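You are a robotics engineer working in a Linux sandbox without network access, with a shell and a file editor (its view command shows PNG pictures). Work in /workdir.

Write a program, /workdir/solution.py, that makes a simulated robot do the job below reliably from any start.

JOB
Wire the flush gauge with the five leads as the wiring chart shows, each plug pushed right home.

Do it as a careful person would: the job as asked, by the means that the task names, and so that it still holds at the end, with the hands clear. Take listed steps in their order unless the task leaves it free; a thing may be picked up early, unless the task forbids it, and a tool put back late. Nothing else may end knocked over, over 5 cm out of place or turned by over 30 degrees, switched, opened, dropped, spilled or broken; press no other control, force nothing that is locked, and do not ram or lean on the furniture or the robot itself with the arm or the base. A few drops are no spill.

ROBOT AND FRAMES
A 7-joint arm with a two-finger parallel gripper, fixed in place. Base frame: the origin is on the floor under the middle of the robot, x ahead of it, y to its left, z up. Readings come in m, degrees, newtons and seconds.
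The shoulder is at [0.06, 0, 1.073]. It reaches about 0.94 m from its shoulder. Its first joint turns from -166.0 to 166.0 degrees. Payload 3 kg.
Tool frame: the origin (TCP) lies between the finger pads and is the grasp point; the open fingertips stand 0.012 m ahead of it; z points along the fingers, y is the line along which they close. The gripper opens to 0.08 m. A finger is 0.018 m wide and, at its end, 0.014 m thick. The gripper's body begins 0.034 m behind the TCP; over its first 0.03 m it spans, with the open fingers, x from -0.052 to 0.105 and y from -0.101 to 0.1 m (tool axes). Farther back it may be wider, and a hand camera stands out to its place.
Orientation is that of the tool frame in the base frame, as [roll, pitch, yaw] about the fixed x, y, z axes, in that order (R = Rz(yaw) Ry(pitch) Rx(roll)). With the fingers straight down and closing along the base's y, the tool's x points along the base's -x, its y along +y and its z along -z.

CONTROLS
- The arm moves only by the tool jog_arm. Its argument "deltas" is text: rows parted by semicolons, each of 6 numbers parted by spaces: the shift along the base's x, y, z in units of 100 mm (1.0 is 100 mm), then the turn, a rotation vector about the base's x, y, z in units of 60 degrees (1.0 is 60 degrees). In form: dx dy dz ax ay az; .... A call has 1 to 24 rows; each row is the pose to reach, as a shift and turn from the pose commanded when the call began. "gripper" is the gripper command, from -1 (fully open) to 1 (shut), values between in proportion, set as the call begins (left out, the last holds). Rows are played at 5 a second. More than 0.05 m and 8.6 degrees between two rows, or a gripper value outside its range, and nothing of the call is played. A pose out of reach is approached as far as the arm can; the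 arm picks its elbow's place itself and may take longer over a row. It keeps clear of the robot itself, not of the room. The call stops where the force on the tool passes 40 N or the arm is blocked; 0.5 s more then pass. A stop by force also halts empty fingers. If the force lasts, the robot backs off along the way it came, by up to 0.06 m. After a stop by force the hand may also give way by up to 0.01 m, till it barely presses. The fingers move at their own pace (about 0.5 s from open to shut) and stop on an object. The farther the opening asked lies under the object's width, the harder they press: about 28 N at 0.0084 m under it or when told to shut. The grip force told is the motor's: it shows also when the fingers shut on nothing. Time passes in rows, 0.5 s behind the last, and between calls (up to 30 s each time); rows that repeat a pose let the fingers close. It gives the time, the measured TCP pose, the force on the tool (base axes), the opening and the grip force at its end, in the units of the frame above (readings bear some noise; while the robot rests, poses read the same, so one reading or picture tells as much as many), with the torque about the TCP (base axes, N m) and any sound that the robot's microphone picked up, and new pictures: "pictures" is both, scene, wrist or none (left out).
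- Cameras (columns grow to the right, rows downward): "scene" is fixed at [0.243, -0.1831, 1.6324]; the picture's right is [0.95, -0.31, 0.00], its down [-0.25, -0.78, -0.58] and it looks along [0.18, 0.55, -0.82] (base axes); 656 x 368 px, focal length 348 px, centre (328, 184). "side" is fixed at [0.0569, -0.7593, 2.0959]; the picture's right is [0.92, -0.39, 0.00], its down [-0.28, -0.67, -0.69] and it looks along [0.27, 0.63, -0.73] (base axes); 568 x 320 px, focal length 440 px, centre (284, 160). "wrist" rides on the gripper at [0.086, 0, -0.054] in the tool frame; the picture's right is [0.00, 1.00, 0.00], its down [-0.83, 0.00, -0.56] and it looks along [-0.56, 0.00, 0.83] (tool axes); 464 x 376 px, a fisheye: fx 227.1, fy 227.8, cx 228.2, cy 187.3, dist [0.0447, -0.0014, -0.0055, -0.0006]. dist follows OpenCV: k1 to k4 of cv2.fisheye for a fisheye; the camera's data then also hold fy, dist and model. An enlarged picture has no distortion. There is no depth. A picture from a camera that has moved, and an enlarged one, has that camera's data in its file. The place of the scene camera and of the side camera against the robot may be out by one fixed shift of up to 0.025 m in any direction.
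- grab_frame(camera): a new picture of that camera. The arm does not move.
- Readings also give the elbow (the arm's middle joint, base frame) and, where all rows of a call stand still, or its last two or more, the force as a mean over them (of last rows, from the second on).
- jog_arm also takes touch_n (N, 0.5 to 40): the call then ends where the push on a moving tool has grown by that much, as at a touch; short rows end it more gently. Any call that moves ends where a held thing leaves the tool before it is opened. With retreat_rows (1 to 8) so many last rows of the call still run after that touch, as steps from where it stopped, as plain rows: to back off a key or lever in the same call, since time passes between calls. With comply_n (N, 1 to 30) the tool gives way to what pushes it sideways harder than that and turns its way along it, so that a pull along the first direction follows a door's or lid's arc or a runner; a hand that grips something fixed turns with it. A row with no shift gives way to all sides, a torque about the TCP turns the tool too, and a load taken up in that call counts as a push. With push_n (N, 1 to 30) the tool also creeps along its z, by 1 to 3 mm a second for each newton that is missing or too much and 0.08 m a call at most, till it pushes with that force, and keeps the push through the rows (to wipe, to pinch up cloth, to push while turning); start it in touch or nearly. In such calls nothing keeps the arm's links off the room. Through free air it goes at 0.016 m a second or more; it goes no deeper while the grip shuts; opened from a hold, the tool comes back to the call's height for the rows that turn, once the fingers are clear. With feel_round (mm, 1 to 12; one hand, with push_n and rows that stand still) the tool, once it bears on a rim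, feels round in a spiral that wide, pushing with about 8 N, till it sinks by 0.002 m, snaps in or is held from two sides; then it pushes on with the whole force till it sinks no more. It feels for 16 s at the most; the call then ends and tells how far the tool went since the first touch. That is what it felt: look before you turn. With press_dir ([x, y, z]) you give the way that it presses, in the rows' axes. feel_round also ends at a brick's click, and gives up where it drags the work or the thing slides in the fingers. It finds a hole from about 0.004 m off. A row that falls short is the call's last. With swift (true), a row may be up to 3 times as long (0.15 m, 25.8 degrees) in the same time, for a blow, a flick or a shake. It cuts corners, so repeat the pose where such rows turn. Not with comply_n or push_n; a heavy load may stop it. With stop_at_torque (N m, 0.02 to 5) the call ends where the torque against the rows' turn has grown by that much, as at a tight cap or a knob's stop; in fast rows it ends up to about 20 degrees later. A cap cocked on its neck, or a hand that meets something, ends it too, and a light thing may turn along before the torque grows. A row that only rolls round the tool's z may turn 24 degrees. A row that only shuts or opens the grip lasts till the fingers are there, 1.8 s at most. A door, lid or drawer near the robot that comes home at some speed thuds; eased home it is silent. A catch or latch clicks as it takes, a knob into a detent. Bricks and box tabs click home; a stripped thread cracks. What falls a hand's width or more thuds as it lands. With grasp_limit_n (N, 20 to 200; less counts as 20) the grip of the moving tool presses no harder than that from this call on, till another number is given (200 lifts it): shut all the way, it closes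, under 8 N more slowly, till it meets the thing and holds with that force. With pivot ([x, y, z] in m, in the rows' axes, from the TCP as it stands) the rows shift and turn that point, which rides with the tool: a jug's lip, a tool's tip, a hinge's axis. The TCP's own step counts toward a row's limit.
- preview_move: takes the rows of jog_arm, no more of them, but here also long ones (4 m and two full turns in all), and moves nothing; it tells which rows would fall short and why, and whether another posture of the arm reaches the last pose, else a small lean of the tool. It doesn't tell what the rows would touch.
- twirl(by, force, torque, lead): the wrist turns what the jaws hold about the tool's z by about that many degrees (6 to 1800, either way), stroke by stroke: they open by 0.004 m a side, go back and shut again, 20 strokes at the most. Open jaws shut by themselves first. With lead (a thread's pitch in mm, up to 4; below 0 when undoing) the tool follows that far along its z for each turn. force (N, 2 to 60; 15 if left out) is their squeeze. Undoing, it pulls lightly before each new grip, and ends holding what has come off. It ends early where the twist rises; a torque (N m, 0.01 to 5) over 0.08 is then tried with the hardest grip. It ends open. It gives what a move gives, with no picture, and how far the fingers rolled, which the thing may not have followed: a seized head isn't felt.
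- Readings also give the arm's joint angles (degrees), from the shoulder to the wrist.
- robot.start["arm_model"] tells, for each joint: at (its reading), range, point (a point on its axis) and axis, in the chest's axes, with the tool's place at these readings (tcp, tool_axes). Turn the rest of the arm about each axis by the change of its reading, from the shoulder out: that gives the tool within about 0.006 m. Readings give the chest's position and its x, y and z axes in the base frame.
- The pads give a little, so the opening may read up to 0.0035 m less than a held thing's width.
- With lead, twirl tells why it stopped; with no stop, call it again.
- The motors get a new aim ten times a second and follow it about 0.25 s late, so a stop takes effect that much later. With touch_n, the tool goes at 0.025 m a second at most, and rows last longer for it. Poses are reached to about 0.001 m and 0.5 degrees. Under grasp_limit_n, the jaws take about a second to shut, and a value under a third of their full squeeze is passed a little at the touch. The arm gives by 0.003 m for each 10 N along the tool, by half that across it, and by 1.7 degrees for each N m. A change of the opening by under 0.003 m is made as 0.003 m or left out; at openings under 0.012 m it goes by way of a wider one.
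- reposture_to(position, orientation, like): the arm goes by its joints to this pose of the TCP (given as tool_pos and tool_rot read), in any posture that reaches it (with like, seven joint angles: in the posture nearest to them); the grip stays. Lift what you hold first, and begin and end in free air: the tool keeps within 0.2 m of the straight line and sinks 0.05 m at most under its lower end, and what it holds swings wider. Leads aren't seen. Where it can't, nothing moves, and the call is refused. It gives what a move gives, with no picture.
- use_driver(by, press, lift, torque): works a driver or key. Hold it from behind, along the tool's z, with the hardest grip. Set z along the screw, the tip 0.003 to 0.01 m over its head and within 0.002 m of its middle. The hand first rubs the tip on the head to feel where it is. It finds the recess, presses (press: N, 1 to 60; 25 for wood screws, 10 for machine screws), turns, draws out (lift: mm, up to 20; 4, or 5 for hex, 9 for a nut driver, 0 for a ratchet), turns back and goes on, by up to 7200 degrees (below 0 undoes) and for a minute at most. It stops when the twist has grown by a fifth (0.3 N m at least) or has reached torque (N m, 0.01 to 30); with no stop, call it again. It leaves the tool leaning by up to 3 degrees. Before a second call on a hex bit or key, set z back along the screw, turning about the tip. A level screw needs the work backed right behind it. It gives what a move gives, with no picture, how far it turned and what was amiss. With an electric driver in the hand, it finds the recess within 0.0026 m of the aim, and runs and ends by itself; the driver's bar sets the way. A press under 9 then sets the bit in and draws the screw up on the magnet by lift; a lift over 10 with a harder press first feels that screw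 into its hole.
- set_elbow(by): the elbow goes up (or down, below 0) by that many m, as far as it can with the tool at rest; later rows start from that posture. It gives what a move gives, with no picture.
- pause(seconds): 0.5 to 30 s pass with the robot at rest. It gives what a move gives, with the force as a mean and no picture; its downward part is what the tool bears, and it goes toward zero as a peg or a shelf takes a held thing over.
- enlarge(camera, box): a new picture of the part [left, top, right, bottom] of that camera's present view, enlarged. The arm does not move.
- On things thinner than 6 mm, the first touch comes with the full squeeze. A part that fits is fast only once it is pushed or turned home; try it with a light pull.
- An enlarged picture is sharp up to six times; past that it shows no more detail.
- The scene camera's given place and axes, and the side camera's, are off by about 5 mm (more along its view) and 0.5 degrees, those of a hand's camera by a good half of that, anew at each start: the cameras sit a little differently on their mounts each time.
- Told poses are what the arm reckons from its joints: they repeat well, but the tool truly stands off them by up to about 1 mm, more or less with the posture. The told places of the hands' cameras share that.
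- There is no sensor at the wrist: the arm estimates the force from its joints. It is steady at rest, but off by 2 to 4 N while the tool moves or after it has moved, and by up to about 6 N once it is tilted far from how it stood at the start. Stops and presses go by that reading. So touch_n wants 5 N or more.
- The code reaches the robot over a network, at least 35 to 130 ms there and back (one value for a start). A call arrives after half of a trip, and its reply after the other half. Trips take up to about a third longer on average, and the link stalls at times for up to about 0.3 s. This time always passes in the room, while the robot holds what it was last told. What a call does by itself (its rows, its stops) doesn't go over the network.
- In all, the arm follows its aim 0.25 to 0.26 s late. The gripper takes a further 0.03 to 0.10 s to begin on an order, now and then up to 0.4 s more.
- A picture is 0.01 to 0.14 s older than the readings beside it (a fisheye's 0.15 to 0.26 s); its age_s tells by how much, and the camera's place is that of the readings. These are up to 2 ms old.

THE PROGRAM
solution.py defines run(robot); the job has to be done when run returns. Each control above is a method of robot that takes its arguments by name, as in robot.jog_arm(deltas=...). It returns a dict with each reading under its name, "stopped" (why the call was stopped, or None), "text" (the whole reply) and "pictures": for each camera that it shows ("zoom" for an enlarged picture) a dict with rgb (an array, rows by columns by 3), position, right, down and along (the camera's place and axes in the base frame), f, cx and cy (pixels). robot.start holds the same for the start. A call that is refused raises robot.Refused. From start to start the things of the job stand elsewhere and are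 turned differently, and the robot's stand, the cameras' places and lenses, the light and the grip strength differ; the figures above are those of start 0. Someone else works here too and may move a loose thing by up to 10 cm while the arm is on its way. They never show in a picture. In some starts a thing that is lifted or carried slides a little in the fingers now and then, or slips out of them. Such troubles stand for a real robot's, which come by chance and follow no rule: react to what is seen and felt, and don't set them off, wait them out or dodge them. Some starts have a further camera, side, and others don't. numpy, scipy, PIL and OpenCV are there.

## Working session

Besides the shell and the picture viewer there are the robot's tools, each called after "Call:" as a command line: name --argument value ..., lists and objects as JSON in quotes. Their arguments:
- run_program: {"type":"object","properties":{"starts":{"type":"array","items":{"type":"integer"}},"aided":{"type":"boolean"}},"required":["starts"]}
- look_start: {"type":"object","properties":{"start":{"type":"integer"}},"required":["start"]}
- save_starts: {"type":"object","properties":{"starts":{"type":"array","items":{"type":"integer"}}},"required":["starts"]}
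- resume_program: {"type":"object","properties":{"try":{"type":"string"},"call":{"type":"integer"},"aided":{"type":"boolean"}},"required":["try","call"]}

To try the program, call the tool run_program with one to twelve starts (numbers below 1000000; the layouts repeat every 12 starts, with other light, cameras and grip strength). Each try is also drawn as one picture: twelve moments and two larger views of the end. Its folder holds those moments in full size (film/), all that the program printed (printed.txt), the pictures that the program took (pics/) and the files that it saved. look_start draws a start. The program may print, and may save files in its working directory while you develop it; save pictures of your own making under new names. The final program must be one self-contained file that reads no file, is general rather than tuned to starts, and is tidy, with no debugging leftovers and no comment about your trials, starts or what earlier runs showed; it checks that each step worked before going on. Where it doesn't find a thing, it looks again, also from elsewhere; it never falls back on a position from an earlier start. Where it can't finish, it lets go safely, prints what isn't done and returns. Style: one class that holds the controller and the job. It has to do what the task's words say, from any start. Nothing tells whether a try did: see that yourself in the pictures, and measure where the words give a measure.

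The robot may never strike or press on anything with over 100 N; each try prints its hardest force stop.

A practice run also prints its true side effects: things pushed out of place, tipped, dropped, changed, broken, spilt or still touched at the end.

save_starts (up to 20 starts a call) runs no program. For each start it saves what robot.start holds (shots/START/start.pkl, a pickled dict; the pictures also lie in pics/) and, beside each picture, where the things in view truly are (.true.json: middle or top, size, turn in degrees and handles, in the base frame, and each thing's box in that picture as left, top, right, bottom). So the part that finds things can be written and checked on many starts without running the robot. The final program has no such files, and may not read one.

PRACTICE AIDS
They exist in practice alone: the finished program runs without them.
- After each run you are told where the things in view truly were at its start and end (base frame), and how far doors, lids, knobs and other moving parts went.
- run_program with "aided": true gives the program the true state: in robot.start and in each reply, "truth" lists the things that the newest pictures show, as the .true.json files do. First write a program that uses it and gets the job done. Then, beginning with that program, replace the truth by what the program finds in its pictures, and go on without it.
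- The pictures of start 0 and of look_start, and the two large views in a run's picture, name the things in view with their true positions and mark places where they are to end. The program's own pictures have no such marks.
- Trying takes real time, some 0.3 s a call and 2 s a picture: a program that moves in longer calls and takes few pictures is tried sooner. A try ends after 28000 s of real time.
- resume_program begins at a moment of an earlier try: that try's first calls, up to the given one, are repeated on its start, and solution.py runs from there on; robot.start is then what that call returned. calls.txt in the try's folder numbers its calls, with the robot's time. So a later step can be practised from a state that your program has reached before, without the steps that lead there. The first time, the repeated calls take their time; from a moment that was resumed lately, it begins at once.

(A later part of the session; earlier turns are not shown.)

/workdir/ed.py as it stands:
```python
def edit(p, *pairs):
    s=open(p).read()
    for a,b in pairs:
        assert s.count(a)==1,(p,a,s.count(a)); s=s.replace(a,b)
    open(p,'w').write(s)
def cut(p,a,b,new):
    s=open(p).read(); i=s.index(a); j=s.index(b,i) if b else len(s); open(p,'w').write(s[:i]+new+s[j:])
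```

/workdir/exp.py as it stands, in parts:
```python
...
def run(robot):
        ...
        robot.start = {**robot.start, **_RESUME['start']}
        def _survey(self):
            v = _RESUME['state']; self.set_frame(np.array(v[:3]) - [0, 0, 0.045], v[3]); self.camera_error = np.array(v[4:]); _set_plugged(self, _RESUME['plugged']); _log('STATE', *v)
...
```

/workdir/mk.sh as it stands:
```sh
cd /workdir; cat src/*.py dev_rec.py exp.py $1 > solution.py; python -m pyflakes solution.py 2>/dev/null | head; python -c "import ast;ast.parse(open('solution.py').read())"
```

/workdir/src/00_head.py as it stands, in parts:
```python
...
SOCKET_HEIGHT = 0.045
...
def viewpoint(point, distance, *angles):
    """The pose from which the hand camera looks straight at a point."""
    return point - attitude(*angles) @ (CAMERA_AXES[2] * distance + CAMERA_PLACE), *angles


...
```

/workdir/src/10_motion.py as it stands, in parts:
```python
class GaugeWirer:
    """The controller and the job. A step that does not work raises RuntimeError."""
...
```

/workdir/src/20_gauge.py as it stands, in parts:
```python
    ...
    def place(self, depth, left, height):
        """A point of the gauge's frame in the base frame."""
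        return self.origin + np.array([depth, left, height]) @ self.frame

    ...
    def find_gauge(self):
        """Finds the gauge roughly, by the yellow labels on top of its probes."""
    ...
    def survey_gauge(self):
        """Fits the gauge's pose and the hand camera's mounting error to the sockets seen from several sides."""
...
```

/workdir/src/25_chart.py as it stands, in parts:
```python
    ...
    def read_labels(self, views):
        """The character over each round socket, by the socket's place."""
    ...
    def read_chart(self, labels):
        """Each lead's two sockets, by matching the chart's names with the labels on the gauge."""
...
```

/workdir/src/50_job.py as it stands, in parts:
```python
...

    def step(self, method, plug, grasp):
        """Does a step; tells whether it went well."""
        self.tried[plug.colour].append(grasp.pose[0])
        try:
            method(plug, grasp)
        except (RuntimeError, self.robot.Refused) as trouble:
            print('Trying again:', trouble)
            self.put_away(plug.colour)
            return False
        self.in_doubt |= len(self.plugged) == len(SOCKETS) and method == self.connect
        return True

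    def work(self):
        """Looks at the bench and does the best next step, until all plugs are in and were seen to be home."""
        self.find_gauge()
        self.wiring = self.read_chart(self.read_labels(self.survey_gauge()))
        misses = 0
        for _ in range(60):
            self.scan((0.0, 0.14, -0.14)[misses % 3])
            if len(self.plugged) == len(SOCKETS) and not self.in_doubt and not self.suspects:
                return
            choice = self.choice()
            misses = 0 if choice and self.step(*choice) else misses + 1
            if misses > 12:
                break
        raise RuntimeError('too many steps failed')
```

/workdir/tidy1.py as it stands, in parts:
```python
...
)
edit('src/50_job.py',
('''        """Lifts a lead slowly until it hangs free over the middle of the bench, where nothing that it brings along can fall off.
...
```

```bash
cd /workdir; cat src/00_head.py
```

```text
"""Wires the flush gauge as its wiring chart shows.

The hand camera surveys the gauge, reads the chart and maps the leads. One lead after the other is then lifted by a plug
until it hangs free, and laid on top of the others with its far plug in a clear place, so that no cords wind round each
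other. Each plug is pushed home until it snaps. A lead whose plugs cannot be taken as they lie is first moved by its
cord. The bench is mapped anew before each step, and all plugs are inspected at the end.

A pose is (position, heading, lean, roll): the fingers point down, lean along the heading and roll about it.
"""
import functools
import itertools
import operator
from types import SimpleNamespace

import cv2
import numpy as np
from scipy import ndimage, signal
from scipy.optimize import least_squares, linear_sum_assignment
from scipy.spatial.transform import Rotation

UP = np.array([0.0, 0.0, 1.0])
FIRST = operator.itemgetter(0)

# The hand camera's nominal place and axes (right, down, along) in the tool frame.
CAMERA_PLACE = np.array([0.086, 0.0, -0.054])
CAMERA_AXES = np.array([[0.0, 1.0, 0.0], [-0.82696, 0.0, -0.56227], [-0.56227, 0.0, 0.82696]])

# The arm's lengths, how near and far from the shoulder it gets, and how far the hand bends back from the forearm.
UPPER_ARM, FOREARM, WRIST_OFFSET, HAND_LENGTH = 0.327, 0.393, 0.088, 0.207
NEAREST_FLANGE, FARTHEST_WRIST, BACK_BEND = 0.31, 0.71, 23.0

# Boxes are (low corner, high corner). These are the hand's, behind its fingers, in the tool frame.
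HAND_BOXES = [((-0.021, -0.102, -0.085), (0.021, 0.102, -0.034)), ((-0.027, -0.102, -0.11), (0.027, 0.102, -0.085)),
              ((-0.052, -0.017, -0.086), (-0.02, 0.017, -0.045)), ((0.02, -0.019, -0.09), (0.056, 0.019, -0.05)),
              ((0.056, -0.014, -0.09), (0.098, 0.014, -0.05)), ((0.098, -0.014, -0.095), (0.122, 0.014, -0.068)),
              ((-0.055, -0.055, -0.16), (0.055, 0.055, -0.11))]

# The gauge's frame is (depth behind the sockets' faces, left of the amplifier's middle, height over the bench).
SOCKETS = {0.32: 'probe', 0.21: 'probe', 0.10: 'channel', 0.05: 'channel', 0.0: 'channel', -0.05: 'channel',
           -0.10: 'data', -0.21: 'probe', -0.30: 'probe', -0.40: 'readout'}
PROBES = [left for left, kind in SOCKETS.items() if kind == 'probe']
SOCKET_HEIGHT = 0.045
GAUGE_BOXES = [((0.0, -0.13, 0.0), (0.135, 0.13, 0.095)), ((0.0, -0.444, 0.0), (0.1, -0.356, 0.145)),
               ((-0.023, -0.412, 0.0), (0.0, -0.388, 0.006)), ((0.018, -0.35, 0.0), (0.1, 0.37, 0.007)),
               ((0.105, -0.37, 0.0), (0.3, 0.39, 0.13)),
               *[((0.0, left - 0.016, 0.0), (0.105, left + 0.016, 0.078)) for left in PROBES]]
# The labels of the round sockets: rise over the socket, half the side of the field, heights of a character.
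LABELS = {'probe': (0.021, 0.0105, (0.009, 0.020)), 'channel': (0.029, 0.015, (0.012, 0.027))}
CHART_DEPTH, CHART_HEIGHT, CHART_LEAN = 0.30, 0.22, np.radians(18.0)
BENCH_LEVEL, BENCH_DEPTH = 0.74, 0.335
CLEAR_HEIGHT = 0.22

# The map of the bench: the depth and left of its first cell, its rows and columns, and the size of a cell.
MAP_CORNER, MAP_SHAPE, MAP_STEP = np.array([0.12, 0.7]), (521, 1401), 0.001
# In so many of its rows the cords of the plugs that are in arch over the bench.
ARCH_ROWS = 260

# A plug's body as half its length, width and height. The black plug is flat, and may stand on its edge.
ROUND, FLAT, ON_EDGE = (0.0165, 0.0072, 0.0072), (0.0165, 0.0093, 0.0066), (0.0165, 0.0066, 0.0093)
PIN, RELIEF, BEVEL = 0.010, 0.013, 0.0007
CORD_WIDTH = 0.004
# A lead held by a plug: how far its other tip hangs below the fingers and behind them, and how high it is lifted.
HANG, HANG_BACK, LIFT = 0.585, 0.064, 0.645

# The leads' colours as log(R/G), log(B/G) against the bench.
CHROMA = {'red': (1.1, -0.15), 'yellow': (0.22, -1.15), 'green': (-0.7, -0.6), 'blue': (-0.38, 0.52)}
COLOURS = (*CHROMA, 'black')


def changed(record, **fields):
    return SimpleNamespace(**{**vars(record), **fields})


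def unit(vector):
    return vector / (np.linalg.norm(vector, axis=-1, keepdims=True) + 1e-12)


def ahead(heading):
    """The level direction of a heading in degrees."""
    angle = np.radians(heading)
    return np.stack([np.cos(angle), np.sin(angle), 0.0 * angle], -1)


def bearing(vector):
    """The heading of a direction."""
    return np.degrees(np.arctan2(vector[..., 1], vector[..., 0]))


def wrap(angle):
    return (angle + 180.0) % 360.0 - 180.0


def askew(heading, other):
    """The smaller angle between two lines."""
    return abs(wrap(2.0 * (heading - other))) / 2.0


@functools.lru_cache(4096)
def attitude(heading, lean, roll):
    """The tool's axes at a pose, as columns; the camera is behind the fingers."""
    return Rotation.from_euler('ZXY', [heading, roll, -lean], degrees=True).as_matrix() @ np.diag([-1.0, 1.0, -1.0])


def raised(pose, rise):
    return pose[0] + rise * UP, *pose[1:]


def blend(start, end, shares):
    """The poses at some shares of the way from one pose to another."""
    shift, turn = end[0] - start[0], np.subtract(end[1:], start[1:])
    return [(start[0] + shift * share, *(start[1:] + turn * share)) for share in shares]


def between(start, end, step):
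    """Evenly spaced poses from behind start up to end, no more than a step apart."""
    count = max(np.linalg.norm(end[0] - start[0]) / step, np.linalg.norm(np.subtract(end[1:], start[1:])) / 7.5)
    return blend(start, end, np.linspace(0.0, 1.0, int(count) + 2)[1:])


def viewpoint(point, distance, *angles):
    """The pose from which the hand camera looks straight at a point."""
    return point - attitude(*angles) @ (CAMERA_AXES[2] * distance + CAMERA_PLACE), *angles


def finger_boxes(inner, outer):
    """The fingers in the tool frame, with their pads anywhere between two openings."""
    return [((-half, min(sides), back), (half, max(sides), front))
            for half, thickness, back, front in ((0.009, 0.014, -0.009, 0.012), (0.0105, 0.026, -0.037, -0.009))
            for sides in np.outer((1, -1), (inner / 2, outer / 2 + thickness))]


@functools.cache
def hand_points(opening):
    """Points on the hand and on the room that its fingers sweep, in the tool frame."""
    points = []
    for boxes, spacing in ((finger_boxes(0.0, opening), 0.005), (HAND_BOXES, 0.012)):
        for low, high in np.array(boxes):
            lines = [np.linspace(a, b, int((b - a) / spacing) + 2) for a, b in zip(low, high)]
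            grid = np.stack(np.meshgrid(*lines), -1).reshape(-1, 3)
            points.append(grid[(grid == high)[:, 2] | ((grid == low) | (grid == high))[:, :2].all(1)])
    return np.concatenate(points)


def rays_meet(origin, points, boxes, margin):
    """Which of the rays from an origin through points meet one of the boxes."""
    inverse = np.moveaxis(1.0 / (points - origin + 1e-12), -1, 0).copy()
    met = np.zeros(points.shape[:-1], bool)
    for low, high in np.array(boxes):
        first, second = (inverse * (corner - origin)[:, None, None] for corner in (low - margin, high + margin))
        met |= np.minimum(first, second).max(0).clip(0.0) < np.maximum(first, second).min(0)
    return met


def project(view, points):
    """Pixel indices (column, row) of points in a view."""
    local = (np.asarray(points) - view.origin) @ view.axes.T
    if view.dist is None:
        scale = 1.0 / np.maximum(local[..., 2], 1e-6)
    else:
        radius = np.hypot(local[..., 0], local[..., 1]) + 1e-12
        angle = np.minimum(np.arctan2(radius, local[..., 2]), 1.5)
        scale = angle * np.polyval(np.r_[view.dist[::-1], 1.0], angle ** 2) / radius
    return local[..., :2] * scale[..., None] * view.focal + view.centre


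def sample(image, pixels):
    """Image values at a table of sub-pixel places; NaN outside the image."""
    return cv2.remap(image, pixels.astype(np.float32), None, cv2.INTER_LINEAR, borderValue=(np.nan,) * 4)


def plane_grid(centre, right, down, half_width, half_height, step):
    """A raster of points on a plane, rows by columns by 3."""
    columns, rows = (np.arange(-round(h / step), round(h / step) + 1) * step for h in (half_width, half_height))
    return centre + columns[None, :, None] * right + rows[:, None, None] * down


def rectify(view, grid):
    return sample(view.rgb, project(view, grid))


def morph(mask, operation, size):
    disc = cv2.getStructuringElement(cv2.MORPH_ELLIPSE, (size, size))
    return cv2.morphologyEx(mask.astype(np.uint8), operation, disc) > 0


def blobs(mask, least):
    """The connected parts of a mask that have at least so many pixels, largest first."""
    count, labels, stats, _ = cv2.connectedComponentsWithStats(mask.astype(np.uint8))
    order = sorted(range(1, count), key=lambda k: -stats[k, cv2.CC_STAT_AREA])
    return [labels == k for k in order if stats[k, cv2.CC_STAT_AREA] >= least]


def distances(mask):
    """How far each cell of the map is from a mask."""
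    return cv2.distanceTransform((~mask).astype(np.uint8), cv2.DIST_L2, 5) * MAP_STEP


def cells(points):
    """The rows and columns on the map of points in the gauge's frame."""
    index = ((MAP_CORNER - points[..., :2]) / MAP_STEP).round().clip(0, np.array(MAP_SHAPE) - 1).astype(int)
    return index[..., 0], index[..., 1]


def chroma(rgb, reference):
    """Log colour ratios and log brightness against a reference colour."""
    ratio = np.log((rgb + 4.0) / (reference + 4.0))
    return ratio[..., ::2] - ratio[..., 1:2], ratio.max(-1)


def likeness(tint, colour):
    """How much of a lead's colour there is in each pixel: about 1 on the lead, 0 on grey or other colours."""
    target = np.array(CHROMA[colour])
    along, across = tint @ target / (target @ target), tint @ [-target[1], target[0]] / (target @ target)
    return np.nan_to_num(along - 1.5 * np.maximum(abs(across) - 0.35 * along, 0.0))


def likenesses(rgb, background):
    """The likeness of each pixel to each of the five leads."""
    tint, brightness = chroma(rgb, background)
    grey = np.clip(2.5 - 5.0 * np.linalg.norm(tint - (0.1, -0.1), axis=-1), 0.0, 1.0)
    return {**{colour: likeness(tint, colour) for colour in CHROMA}, 'black': grey * (1.0 - np.exp(brightness))}


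def character(grey, heights, rank):
    """The dark mark of a fitting height that ranks first, cut out and normalised; None if there is none."""
    ink = 1.0 - np.nan_to_num(grey / np.nanpercentile(grey, 80), nan=1.0)
    _, _, stats, middles = cv2.connectedComponentsWithStats((ink > 0.5 * np.percentile(ink, 98)).astype(np.uint8))
    marks = [k for k, (_, y, width, height, _) in enumerate(stats) if k and heights[0] < height < heights[1]
             and 0.3 * height < width < 1.3 * height and y > 0 and y + height < len(grey)]
    if not marks:
        return None
    x, y, width, height, _ = stats[min(marks, key=lambda k: rank(middles[k]))]
    cut = cv2.resize(ink[y:y + height, x:x + width].astype(np.float32), (16, 20), interpolation=cv2.INTER_AREA)
    cut = cv2.GaussianBlur(cut, (0, 0), 0.8).ravel()
    return unit(cut - cut.mean())


def shapes_of(colour):
    """The ways in which a lead's plug may lie, the usual one first."""
    return (FLAT, ON_EDGE) if colour == 'black' else (ROUND,)


def new_plug(colour, middle, heading):
    return SimpleNamespace(colour=colour, shape=shapes_of(colour)[0], middle=middle, heading=heading, pitch=0.0)


def centre_line(mask):
    """Cells in the middle of a single, fairly straight cord on the map, and the cord's angles there."""
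    offsets = np.arange(-20.0, 21.0)
    bell = np.exp(-(offsets / 11.0) ** 2)
    mass, down, right, *squares = (
        cv2.sepFilter2D(mask.astype(np.float32), -1, bell * offsets ** j, bell * offsets ** i)[mask]
        for i, j in ((0, 0), (1, 0), (0, 1), (2, 0), (1, 1), (0, 2)))
    spread = (squares[0] - squares[2] + 2j * squares[1]) / mass
    thickness = ((squares[0] + squares[2]) / mass - abs(spread)) / 2
    good = (np.hypot(down, right) < 0.8 * mass) & (thickness < 4.5) & (abs(spread) > 40.0)
    return np.argwhere(mask)[good], np.degrees(np.angle(spread[good])) / 2


def plug_axes(heading, pitch):
    """The axes of a plug, or of several, as columns: along the pin, to its left, up."""
    return Rotation.from_euler('ZY', np.stack([heading, -pitch], -1), degrees=True).as_matrix()


@functools.cache
def plug_templates(shape):
    """A plug on the map, turned in steps of 5 degrees: body and cord count for it, their border against it."""
    forward, left = np.mgrid[42:-43:-1, 42:-43:-1] * MAP_STEP
    x, y, _ = ahead(np.arange(0.0, 360.0, 5.0)).T[..., None, None]
    along, across = forward * x + left * y, abs(left * x - forward * y)
    outside = np.maximum(abs(along) - shape[0] - 0.001, across - shape[1])
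    tail = (along < 0.0) & (along > -0.04) & (across < np.interp(-along, (shape[0], 0.03), (0.0045, 0.0025)))
    inside = (outside < 0.0) | tail
    return ((inside - 0.5 * ((outside < 0.004) & ~inside)) / inside.sum((1, 2), keepdims=True)).astype(np.float32)


def match_plug(mask, blob, shape):
    """How well a plug covers a blob on the map at best, on which cell, and at which angle."""
    row, column = (int(index.mean()) for index in np.nonzero(blob))
    patch = np.pad(mask, 60)[None, row:row + 121, column:column + 121].astype(np.float32)
    scores = signal.fftconvolve(patch, plug_templates(shape)[:, ::-1, ::-1], 'valid', axes=(1, 2))
    turn, down, right = np.unravel_index(scores.argmax(), scores.shape)
    return scores.max(), tuple(np.clip((row + down - 18, column + right - 18), 0, np.array(mask.shape) - 1)), 5.0 * turn


def outline(plug, view):
    """Points on the outline of a plug's body and strain relief in a view, in the plug's axes, and its normals there."""
    circle = ahead(np.arange(0.0, 360.0, 15.0))[:, ::-1]
    ring = np.sign(circle) * abs(circle) ** (1.0 if plug.shape == ROUND else 0.2)
    end, bevel, relief = np.outer((plug.shape[0], BEVEL, RELIEF), (1.0, 0.0, 0.0))
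    half = np.r_[ring * plug.shape + end - bevel, ring * np.subtract(plug.shape, BEVEL) + end]
    parts = np.r_[half, -half], np.r_[circle * 0.0044 - end, circle * 0.003 - end - relief]
    axes = plug_axes(plug.heading, plug.pitch)
    pixels = [project(view, plug.middle + part @ axes.T).astype(np.float32) for part in parts]
    hulls = [cv2.convexHull(part, returnPoints=False)[:, 0] for part in pixels]
    points, normals = [], []
    for own, other in ((0, 1), (1, 0)):
        loop = np.r_[hulls[own], hulls[own][0]]
        sides = np.diff(pixels[own][loop], axis=0)
        lengths = np.r_[0.0, np.linalg.norm(sides, axis=1).cumsum()]
        for place in np.interp(np.arange(0.0, lengths[-1], 6.0), lengths, np.arange(len(loop))):
            side, share = int(place), place % 1.0
            pixel = pixels[own][loop[side]] + share * sides[side]
            if cv2.pointPolygonTest(pixels[other][hulls[other]], pixel.tolist(), False) < 0:
                points.append((1.0 - share, share) @ parts[own][loop[side:side + 2]])
                normals.append(unit(sides[side])[::-1] * (1.0, -1.0))
    return np.array(points).reshape(-1, 3), np.array(normals).reshape(-1, 2)


def fit_plug(plug, view, along=0.0, left=0.0, up=0.0, turn=0.0, pitch=0.0):
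    """The plug whose outline best meets the edges in a view, within so many mm and degrees of a guess."""
    down, right = np.gradient(cv2.GaussianBlur(np.log(view.rgb + 6.0), (0, 0), 1.2), axis=(0, 1))
    edges = np.stack([(right * right).sum(2), (right * down).sum(2), (down * down).sum(2)], -1)
    strength = np.sqrt(edges[..., :1] + edges[..., 2:])
    edges /= strength * (strength + 0.03) + 1e-9
    for scale, count, blur in ((1.0, 17, 3.0), (0.3, 9, 1.5), (0.1, 7, 0.5)):
        points, normals = outline(plug, view)
        if not len(points):
            return changed(plug, score=0.0)
        x, y = normals.T
        lines = [np.linspace(-span, span, count if span else 1) * scale for span in (along, left, up, turn, pitch)]
        steps = np.array(list(itertools.product(*lines)))
        middles = plug.middle + 0.001 * steps[:, :3] @ plug_axes(plug.heading, 0.0).T
        turns = plug_axes(plug.heading + steps[:, 3], plug.pitch + steps[:, 4])
        pixels = project(view, middles[:, None] + points @ turns.transpose(0, 2, 1))
        met = np.nan_to_num(sample(cv2.GaussianBlur(edges, (0, 0), blur), pixels))
        scores = (met * np.c_[x * x - y * y / 2, 3.0 * x * y, y * y - x * x / 2]).sum(2).mean(1)
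        best = scores.argmax()
        plug = changed(plug, middle=middles[best], heading=plug.heading + steps[best, 3],
                       pitch=plug.pitch + steps[best, 4], score=scores[best])
    return plug
```

```bash
cd /workdir; cat src/20_gauge.py src/25_chart.py
```

```text
    # ------------------------------------------------------------------ the gauge

    def set_frame(self, origin, facing):
        self.origin, self.facing = origin, facing
        self.frame = np.array([ahead(facing), ahead(facing + 90.0), UP])

    def place(self, depth, left, height):
        """A point of the gauge's frame in the base frame."""
        return self.origin + np.array([depth, left, height]) @ self.frame

    def in_gauge(self, points):
        """Points of the base frame in the gauge's frame."""
        return (points - self.origin) @ self.frame.T

    def fixed_boxes(self):
        """The gauge and the plugs that are in."""
        return GAUGE_BOXES + [((-0.055, left - 0.01, SOCKET_HEIGHT - 0.008), (0.0, left + 0.01, SOCKET_HEIGHT + 0.008))
                              for left in self.plugged]

    def find_gauge(self):
        """Finds the gauge roughly, by the yellow labels on top of its probes."""
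        for x, y in ((0.42, 0.3), (0.42, 0.0), (0.4, 0.55), (0.3, 0.3), (0.55, 0.2), (0.42, -0.3)):
            self.move((np.array([x, y, BENCH_LEVEL + 0.36]), 0.0, 0.0, 0.0))
            view = self.look()
            centre = np.array([x + 0.2, y, BENCH_LEVEL + 0.08])
            grid = plane_grid(centre, ahead(-90.0), ahead(180.0), 0.7, 0.3, 0.002)
            tint, brightness = chroma(rectify(view, grid), np.median(view.rgb[60:240, 80:-80], (0, 1)))
            yellow = (tint[..., 1] < -0.7) & (abs(tint[..., 0] - 0.25) < 0.35) & (brightness > -0.6)
            yellow = morph(morph(yellow, cv2.MORPH_CLOSE, 7), cv2.MORPH_OPEN, 9)
            labels = [grid[blob].mean(0) for blob in blobs(yellow, 60)
                      if (brightness[morph(blob, cv2.MORPH_DILATE, 7) & ~blob] < -0.6).mean() > 0.25]
            for four in itertools.combinations(sorted(labels[:8], key=lambda p: -p[1]), 4):
                (left, middle), misfit = np.polyfit(PROBES, np.array(four)[:, :2], 1, full=True)[:2]
                if misfit.sum() < 0.02 ** 2 and abs(np.linalg.norm(left) - 1.0) < 0.1:
                    facing = bearing(left) - 90.0
                    self.set_frame(np.r_[middle, BENCH_LEVEL] - 0.02 * ahead(facing), facing)
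                    return
        raise RuntimeError('the gauge was not found')

    def face_grid(self, centre, half_width, half_height, step):
        return plane_grid(centre, -self.frame[1], -UP, half_width, half_height, step)

    def find_socket(self, view, guess, kind, reach):
        """Where a socket's middle shows on the plane of the faces, or None."""
        step, flat = 0.00025, kind not in LABELS
        half_width, half_height = 0.011 if flat else 0.0075, 0.0075
        x, y, _ = np.moveaxis(plane_grid(np.zeros(3), *np.eye(3)[:2], half_width, half_height, step), -1, 0)
        outside = np.maximum(abs(x) - 0.0067, abs(y) - 0.0029) if flat else np.hypot(x, y) - 0.0033
        template = np.clip(outside / step + 0.5, 0.0, 1.0)
        if kind in ('probe', 'readout'):
            template -= np.clip((outside - 0.0008) / step + 0.5, 0.0, 1.0)
        template = cv2.GaussianBlur(template.astype(np.float32), (0, 0), 1.3)
        grey = rectify(view, self.face_grid(guess, half_width + reach, half_height + reach, step)).mean(2)
        if np.isnan(grey).any():
            return None
        score = cv2.matchTemplate(grey, template, cv2.TM_CCOEFF_NORMED)
        row, column = np.array(np.unravel_index(score[1:-1, 1:-1].argmax(), np.array(score.shape) - 2)) + 1
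        if score[row, column] < 0.62:
            return None
        down, right = (index - (len(line) - 1) / 2 + 0.5 * (line[index - 1] - line[index + 1])
                       / (line[index - 1] - 2.0 * line[index] + line[index + 1] - 1e-9)
                       for index, line in ((row, score[:, column]), (column, score[row])))
        return guess - step * (right * self.frame[1] + down * UP)

    def survey_gauge(self):
        """Fits the gauge's pose and the hand camera's mounting error to the sockets seen from several sides."""
        sights, views = [], []
        for left, distance, turn, lean, roll in (
                (0.265, 0.22, 0, 15, 0), (0.05, 0.21, -35, 15, 22), (0.025, 0.17, 0, 25, 0), (0.0, 0.23, 0, -5, 0),
                (0.0, 0.21, 35, 15, -22), (-0.255, 0.22, 0, 15, 0), (-0.35, 0.22, 0, 15, 0)):
            target = self.place(0.0, left, SOCKET_HEIGHT)
            self.move(viewpoint(target, distance, self.facing + turn, lean, roll))
            self.settle(1.5)
            view = self.zoom(target, 0.55 * distance)
            views.append(view)
            for offset, kind in SOCKETS.items():
                found = self.find_socket(view, self.place(0.0, offset, SOCKET_HEIGHT), kind, 0.017)
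                if found is not None:
                    sights.append((view, offset, project(view, found)))

        def misfit(values):
            left = ahead(np.degrees(values[3]) + 90.0)
            errors = [project(self.mounted(view, values[4:]), values[:3] + offset * left) - pixel
                      for view, offset, pixel in sights]
            return np.r_[np.ravel(errors), values[4:] * 30.0]

        if len(sights) < 12:
            raise RuntimeError('too few sockets were seen')
        guess = np.r_[self.place(0.0, 0.0, SOCKET_HEIGHT), np.radians(self.facing), self.camera_error]
        fit = least_squares(misfit, guess, x_scale=0.001, loss='soft_l1')
        if np.percentile(abs(fit.fun), 80) > 1.5:
            raise RuntimeError('the sockets do not fit the gauge')
        self.set_frame(fit.x[:3] - SOCKET_HEIGHT * UP, np.degrees(fit.x[3]))
        self.camera_error = fit.x[4:]
        return [self.mounted(view, self.camera_error) for view in views]

    # ------------------------------------------------------------------ the chart

    def read_labels(self, views):
        """The character over each round socket, by the socket's place."""
        labels = {}
        for left, kind in SOCKETS.items():
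            if kind in LABELS:
                rise, half, heights = LABELS[kind]
                centre = self.place(0.0, left, SOCKET_HEIGHT + rise)
                for view in sorted(views, key=lambda v: np.linalg.norm(v.origin - centre)):
                    grey = rectify(view, self.face_grid(centre, half, half, 0.00025))[..., 1]
                    if not np.isnan(grey).any() and labels.get(left) is None:
                        labels[left] = character(grey, np.array(heights) / 0.00025,
                                                 lambda middle: np.linalg.norm(middle - len(grey) / 2))
        if any(labels.get(left) is None for left, kind in SOCKETS.items() if kind in LABELS):
            raise RuntimeError('the labels of the sockets could not be read')
        return labels

    def find_bars(self, view):
        """The left and right end of each lead's coloured bar on the chart, or None."""
        down = -np.cos(CHART_LEAN) * UP - np.sin(CHART_LEAN) * self.frame[0]
        grid = plane_grid(self.place(CHART_DEPTH, 0.0, CHART_HEIGHT), -self.frame[1], down, 0.5, 0.2, 0.001)
        rgb = rectify(view, grid)
        bright = rgb.sum(2) > np.nanpercentile(rgb.sum(2), 85)
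        tint, _ = chroma(rgb, np.median(rgb[bright], 0))
        found = []
        for colour in CHROMA:
            found.append([])
            for blob in blobs(likeness(tint, colour) > 0.3, 200):
                rows, columns = np.nonzero(blob)
                ends = np.array([columns.min(), columns.max()])
                if 80 < np.ptp(ends) < 190 and len(rows) < 18 * np.ptp(ends):
                    line = np.polyval(np.polyfit(columns, rows, 1), ends)
                    found[-1].append(grid[line.round().astype(int).clip(0, len(grid) - 1), ends])
        for bars in itertools.product(*found):
            if np.ptp(np.array(bars) @ self.frame[1], axis=0).max() < 0.025:
                return dict(zip(CHROMA, bars))
        return None

    def read_row(self, view, bar):
        """The last characters of the names left and right of a bar."""
        length, right = np.linalg.norm(bar[1] - bar[0]), unit(bar[1] - bar[0])
        down = np.cross(np.cos(CHART_LEAN) * self.frame[0] - np.sin(CHART_LEAN) * UP, right)
        grids = (plane_grid(centre - 0.03 * length * down, right, down, 0.3 * length, 0.115 * length, length / 300)
                 for centre in (bar[0] - 0.32 * length * right, bar[1] + 0.72 * length * right))
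        return [character(rectify(view, grid)[..., 1], (22, 55), lambda middle: -middle[0]) for grid in grids]

    def read_chart(self, labels):
        """Each lead's two sockets, by matching the chart's names with the labels on the gauge."""
        for left, distance, lean in ((0.0, 0.42, 40.0), (0.1, 0.38, 35.0), (-0.1, 0.38, 35.0), (0.0, 0.48, 30.0)):
            self.rise(CLEAR_HEIGHT)
            self.move(viewpoint(self.place(CHART_DEPTH, left, CHART_HEIGHT + 0.07), distance, self.facing, lean, 0.0))
            self.settle()
            bars = self.find_bars(self.look())
            if bars is None:
                continue
            view = self.zoom(np.mean(list(bars.values()), (0, 1)), 0.22)
            bars = self.find_bars(view) or bars
            rows = [self.read_row(view, bar) for bar in bars.values()]
            if any(mark is None for row in rows for mark in row):
                continue
            sides = []
            for marks, kind in zip(zip(*rows), ('probe', 'channel')):
                lefts = [left for left, other in SOCKETS.items() if other == kind]
                score = np.array(marks) @ np.array([labels[left] for left in lefts]).T
                chosen = linear_sum_assignment(score, maximize=True)
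                if score[chosen].min() > 0.6:
                    sides.append([lefts[k] for k in chosen[1]])
            if len(sides) == 2:
                flat = tuple(left for left, kind in SOCKETS.items() if kind not in LABELS)
                return {**dict(zip(bars, zip(*sides))), 'black': flat}
        raise RuntimeError('the chart could not be read')
```

```bash
cd /workdir; cat > /tmp/e.py <<'EOF'
from ed import *
edit('src/20_gauge.py',
('    def survey_gauge(self):\n','    def survey_gauge(self, farther):\n'),
('viewpoint(target, distance, self.facing + turn, lean, roll)','viewpoint(target, distance + farther, self.facing + turn, lean, roll)'))
edit('src/50_job.py',
('''    def step(self, method, plug, grasp):
''','''    def study(self):
        """Finds and surveys the gauge and returns the chart's wiring. What is not made out is looked at anew."""
        for farther in (0.0, 0.025, 0.045):
            try:
                self.find_gauge()
                return self.read_chart(self.read_labels(self.survey_gauge(farther)))
            except RuntimeError as trouble:
                print('Looking again:', trouble)
        raise RuntimeError('the gauge and its chart could not be made out')

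    def step(self, method, plug, grasp):
'''),
('''        self.find_gauge()
        self.wiring = self.read_chart(self.read_labels(self.survey_gauge()))
        misses = 0
''','''        self.wiring, misses = self.study(), 0
'''))
EOF
PYTHONPATH=/workdir python /tmp/e.py; sed -i 's/def _survey(self):/def _survey(self, *a):/' exp.py
cat > x_again.py <<'EOF'

_rc = GaugeWirer.read_chart
_n = [0]
def _read_chart(self, labels):
    r = _rc(self, labels); _n[0] += 1
    print('attempt', _n[0], self.place(0, 0, SOCKET_HEIGHT).round(4), round(self.facing, 2), r)
    if _n[0] < 3: raise RuntimeError('forced')
    return r
GaugeWirer.read_chart = _read_chart
def _scan(self, *a): raise RuntimeError('end of test')
GaugeWirer.scan = _scan
EOF
sh mk.sh x_again.py; awk 'length>120' src/*.py
```

```text
(no output)
```

Call:
run_program --starts '[0,3,7]' --aided true

```text
start 0: the program ran to its end; ended at 125 s after 87 calls; force stops 0; side effects: none; picture: runs/047_start0/film.png
truly, at the start (base frame, m): red lead middle [0.256, 0.347, 0.743]; red plug middle [0.265, 0.643, 0.747], turned -2.0 degrees; red plug middle [0.246, 0.052, 0.747], turned 178.0 degrees; yellow lead middle [0.323, 0.425, 0.743]; yellow plug middle [0.321, 0.721, 0.747], turned 1.0 degrees; yellow plug middle [0.327, 0.13, 0.747], turned -180.0 degrees; green lead middle [0.491, 0.25, 0.743]; green plug middle [0.536, 0.54, 0.747], turned -9.0 degrees; green plug middle [0.451, -0.038, 0.747], turned -179.0 degrees; blue lead middle [0.459, 0.246, 0.743]; blue plug middle [0.448, 0.538, 0.747], turned -3.0 degrees; blue plug middle [0.512, -0.042, 0.747], turned -176.0 degrees; black lead middle [0.489, 0.352, 0.743]; black plug middle [0.53, 0.645, 0.746], turned -7.0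 degrees; black plug middle [0.423, 0.066, 0.746], turned 162.0 degrees
truly, at the end (base frame, m): red lead middle [0.256, 0.347, 0.743]; red plug middle [0.265, 0.643, 0.747], turned -2.0 degrees; red plug middle [0.246, 0.052, 0.747], turned 178.0 degrees; yellow lead middle [0.323, 0.425, 0.743]; yellow plug middle [0.321, 0.721, 0.747], turned 1.0 degrees; yellow plug middle [0.327, 0.13, 0.747], turned -180.0 degrees; green lead middle [0.491, 0.25, 0.743]; green plug middle [0.536, 0.54, 0.747], turned -9.0 degrees; green plug middle [0.451, -0.038, 0.747], turned -179.0 degrees; blue lead middle [0.459, 0.246, 0.743]; blue plug middle [0.448, 0.538, 0.747], turned -3.0 degrees; blue plug middle [0.512, -0.042, 0.747], turned -176.0 degrees; black lead middle [0.489, 0.352, 0.743]; black plug middle [0.53, 0.645, 0.746], turned -7.0 degrees; black plug middle [0.423, 0.066, 0.746], turned 162.0 degrees; wiring chart middle [0.861, 0.437, 0.946], turned -86.0 degrees
attempt 1 [0.5533 0.3904 0.7852] 0.05 {'red': (0.32, 0.05), 'yellow': (0.21, 0.1), 'green': (-0.21, -0.05), 'blue': (-0.3, 0.0), 'black': (-0.1, -0.4)}
Looking again: forced
attempt 2 [0.5537 0.3904 0.7845] 0.01 {'red': (0.32, 0.05), 'yellow': (0.21, 0.1), 'green': (-0.21, -0.05), 'blue': (-0.3, 0.0), 'black': (-0.1, -0.4)}
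Looking again: forced
attempt 3 [0.5542 0.3904 0.7847] 0.05 {'red': (0.32, 0.05), 'yellow': (0.21, 0.1), 'green': (-0.21, -0.05), 'blue': (-0.3, 0.0), 'black': (-0.1, -0.4)}
Stopped: end of test
Not done: the red lead has 0 of its 2 plugs in.
Not done: the yellow lead has 0 of its 2 plugs in.
Not done: the green lead has 0 of its 2 plugs in.
Not done: the blue lead has 0 of its 2 plugs in.
Not done: the black lead has 0 of its 2 plugs in.

start 3: the program ran to its end; ended at 122 s after 87 calls; force stops 0; side effects: none; picture: runs/047_start3/film.png
truly, at the start (base frame, m): red lead middle [0.361, 0.194, 0.743]; red plug middle [0.358, 0.49, 0.747], turned 1.0 degrees; red plug middle [0.364, -0.101, 0.747], turned -180.0 degrees; yellow lead middle [0.456, 0.277, 0.743]; yellow plug middle [0.424, 0.568, 0.747], turned 6.0 degrees; yellow plug middle [0.491, -0.008, 0.747], turned -156.0 degrees; green lead middle [0.477, 0.121, 0.743]; green plug middle [0.466, 0.414, 0.748], turned -2.0 degrees; green plug middle [0.487, -0.172, 0.747], turned -175.0 degrees; blue lead middle [0.558, 0.206, 0.743]; blue plug middle [0.578, 0.501, 0.747], turned -4.0 degrees; blue plug middle [0.538, -0.09, 0.747], turned 176.0 degrees; black lead middle [0.589, 0.082, 0.743]; black plug middle [0.593, 0.377, 0.746], turned -1.0 degrees; black plug middle [0.584, -0.214, 0.746], turned 179.0 degrees
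truly, at the end (base frame, m): red lead middle [0.361, 0.194, 0.743]; red plug middle [0.358, 0.49, 0.747], turned 1.0 degrees; red plug middle [0.364, -0.101, 0.747], turned -180.0 degrees; yellow lead middle [0.456, 0.277, 0.743]; yellow plug middle [0.424, 0.568, 0.747], turned 6.0 degrees; yellow plug middle [0.491, -0.008, 0.747], turned -156.0 degrees; green lead middle [0.477, 0.121, 0.743]; green plug middle [0.466, 0.414, 0.748], turned -2.0 degrees; green plug middle [0.487, -0.172, 0.747], turned -175.0 degrees; blue lead middle [0.558, 0.206, 0.743]; blue plug middle [0.578, 0.501, 0.747], turned -4.0 degrees; blue plug middle [0.538, -0.09, 0.747], turned 176.0 degrees; black lead middle [0.589, 0.082, 0.743]; black plug middle [0.593, 0.377, 0.746], turned -1.0 degrees; black plug middle [0.584, -0.214, 0.746], turned 179.0 degrees; wiring chart middle [0.965, 0.186, 0.946], turned -86.0 degrees
attempt 1 [0.6558 0.2398 0.7847] -0.02 {'red': (0.32, 0.05), 'yellow': (0.21, 0.1), 'green': (-0.21, -0.05), 'blue': (-0.3, 0.0), 'black': (-0.1, -0.4)}
Looking again: forced
attempt 2 [0.6554 0.2397 0.7855] -0.02 {'red': (0.32, 0.05), 'yellow': (0.21, 0.1), 'green': (-0.21, -0.05), 'blue': (-0.3, 0.0), 'black': (-0.1, -0.4)}
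Looking again: forced
attempt 3 [0.6558 0.2396 0.785 ] -0.05 {'red': (0.32, 0.05), 'yellow': (0.21, 0.1), 'green': (-0.21, -0.05), 'blue': (-0.3, 0.0), 'black': (-0.1, -0.4)}
Stopped: end of test
Not done: the red lead has 0 of its 2 plugs in.
Not done: the yellow lead has 0 of its 2 plugs in.
Not done: the green lead has 0 of its 2 plugs in.
Not done: the blue lead has 0 of its 2 plugs in.
Not done: the black lead has 0 of its 2 plugs in.

start 7: the program ran to its end; ended at 127 s after 87 calls; force stops 0; side effects: none; picture: runs/047_start7/film.png
truly, at the start (base frame, m): red lead middle [0.26, 0.288, 0.743]; red plug middle [0.253, 0.584, 0.747], turned 1.0 degrees; red plug middle [0.267, -0.008, 0.747], turned -179.0 degrees; yellow lead middle [0.399, 0.308, 0.743]; yellow plug middle [0.357, 0.601, 0.747], turned 8.0 degrees; yellow plug middle [0.443, 0.016, 0.747], turned -172.0 degrees; green lead middle [0.341, 0.219, 0.743]; green plug middle [0.385, 0.511, 0.748], turned -9.0 degrees; green plug middle [0.303, -0.075, 0.747], turned 173.0 degrees; blue lead middle [0.46, 0.111, 0.743]; blue plug middle [0.438, 0.406, 0.747], turned 4.0 degrees; blue plug middle [0.483, -0.184, 0.747], turned -176.0 degrees; black lead middle [0.499, 0.21, 0.743]; black plug middle [0.474, 0.504, 0.746], turned 5.0 degrees; black plug middle [0.523, -0.085, 0.746], turned -175.0 degrees
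truly, at the end (base frame, m): red lead middle [0.26, 0.288, 0.743]; red plug middle [0.253, 0.584, 0.747], turned 1.0 degrees; red plug middle [0.267, -0.008, 0.747], turned -179.0 degrees; yellow lead middle [0.399, 0.308, 0.743]; yellow plug middle [0.357, 0.601, 0.747], turned 8.0 degrees; yellow plug middle [0.443, 0.016, 0.747], turned -172.0 degrees; green lead middle [0.341, 0.219, 0.743]; green plug middle [0.385, 0.511, 0.748], turned -9.0 degrees; green plug middle [0.303, -0.075, 0.747], turned 173.0 degrees; blue lead middle [0.46, 0.111, 0.743]; blue plug middle [0.438, 0.406, 0.747], turned 4.0 degrees; blue plug middle [0.483, -0.184, 0.747], turned -176.0 degrees; black lead middle [0.499, 0.21, 0.743]; black plug middle [0.474, 0.504, 0.746], turned 5.0 degrees; black plug middle [0.523, -0.085, 0.746], turned -175.0 degrees; wiring chart middle [0.851, 0.269, 0.946], turned -92.0 degrees
attempt 1 [0.5547 0.2395 0.7847] -0.02 {'red': (0.32, 0.05), 'yellow': (0.21, 0.1), 'green': (-0.21, -0.05), 'blue': (-0.3, 0.0), 'black': (-0.1, -0.4)}
Looking again: forced
attempt 2 [0.5544 0.2395 0.7851] 0.02 {'red': (0.32, 0.05), 'yellow': (0.21, 0.1), 'green': (-0.21, -0.05), 'blue': (-0.3, 0.0), 'black': (-0.1, -0.4)}
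Looking again: forced
attempt 3 [0.5547 0.2395 0.7849] 0.06 {'red': (0.32, 0.05), 'yellow': (0.21, 0.1), 'green': (-0.21, -0.05), 'blue': (-0.3, 0.0), 'black': (-0.1, -0.4)}
Stopped: end of test
Not done: the red lead has 0 of its 2 plugs in.
Not done: the yellow lead has 0 of its 2 plugs in.
Not done: the green lead has 0 of its 2 plugs in.
Not done: the blue lead has 0 of its 2 plugs in.
Not done: the black lead has 0 of its 2 plugs in.
```

```bash
cd /workdir; cat src/*.py > solution.py; cp solution.py old/final_a.py; python -m pyflakes solution.py; python -c "import ast;ast.parse(open('solution.py').read())"; grep -n "open(\|truth\|pickle\|_log\|import " solution.py; grep -n "^class \|^def run" solution.py; wc solution.py; md5sum solution.py
```

```text
10:import functools
11:import itertools
12:import operator
13:from types import SimpleNamespace
15:import cv2
16:import numpy as np
17:from scipy import ndimage, signal
18:from scipy.optimize import least_squares, linear_sum_assignment
19:from scipy.spatial.transform import Rotation
334:class GaugeWirer:
1405:def run(robot):
 1406  9204 78503 solution.py
b5849f60d6ff7af76dafd1ac8c58a9b2  solution.py
python3.13: No module named pyflakes
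```

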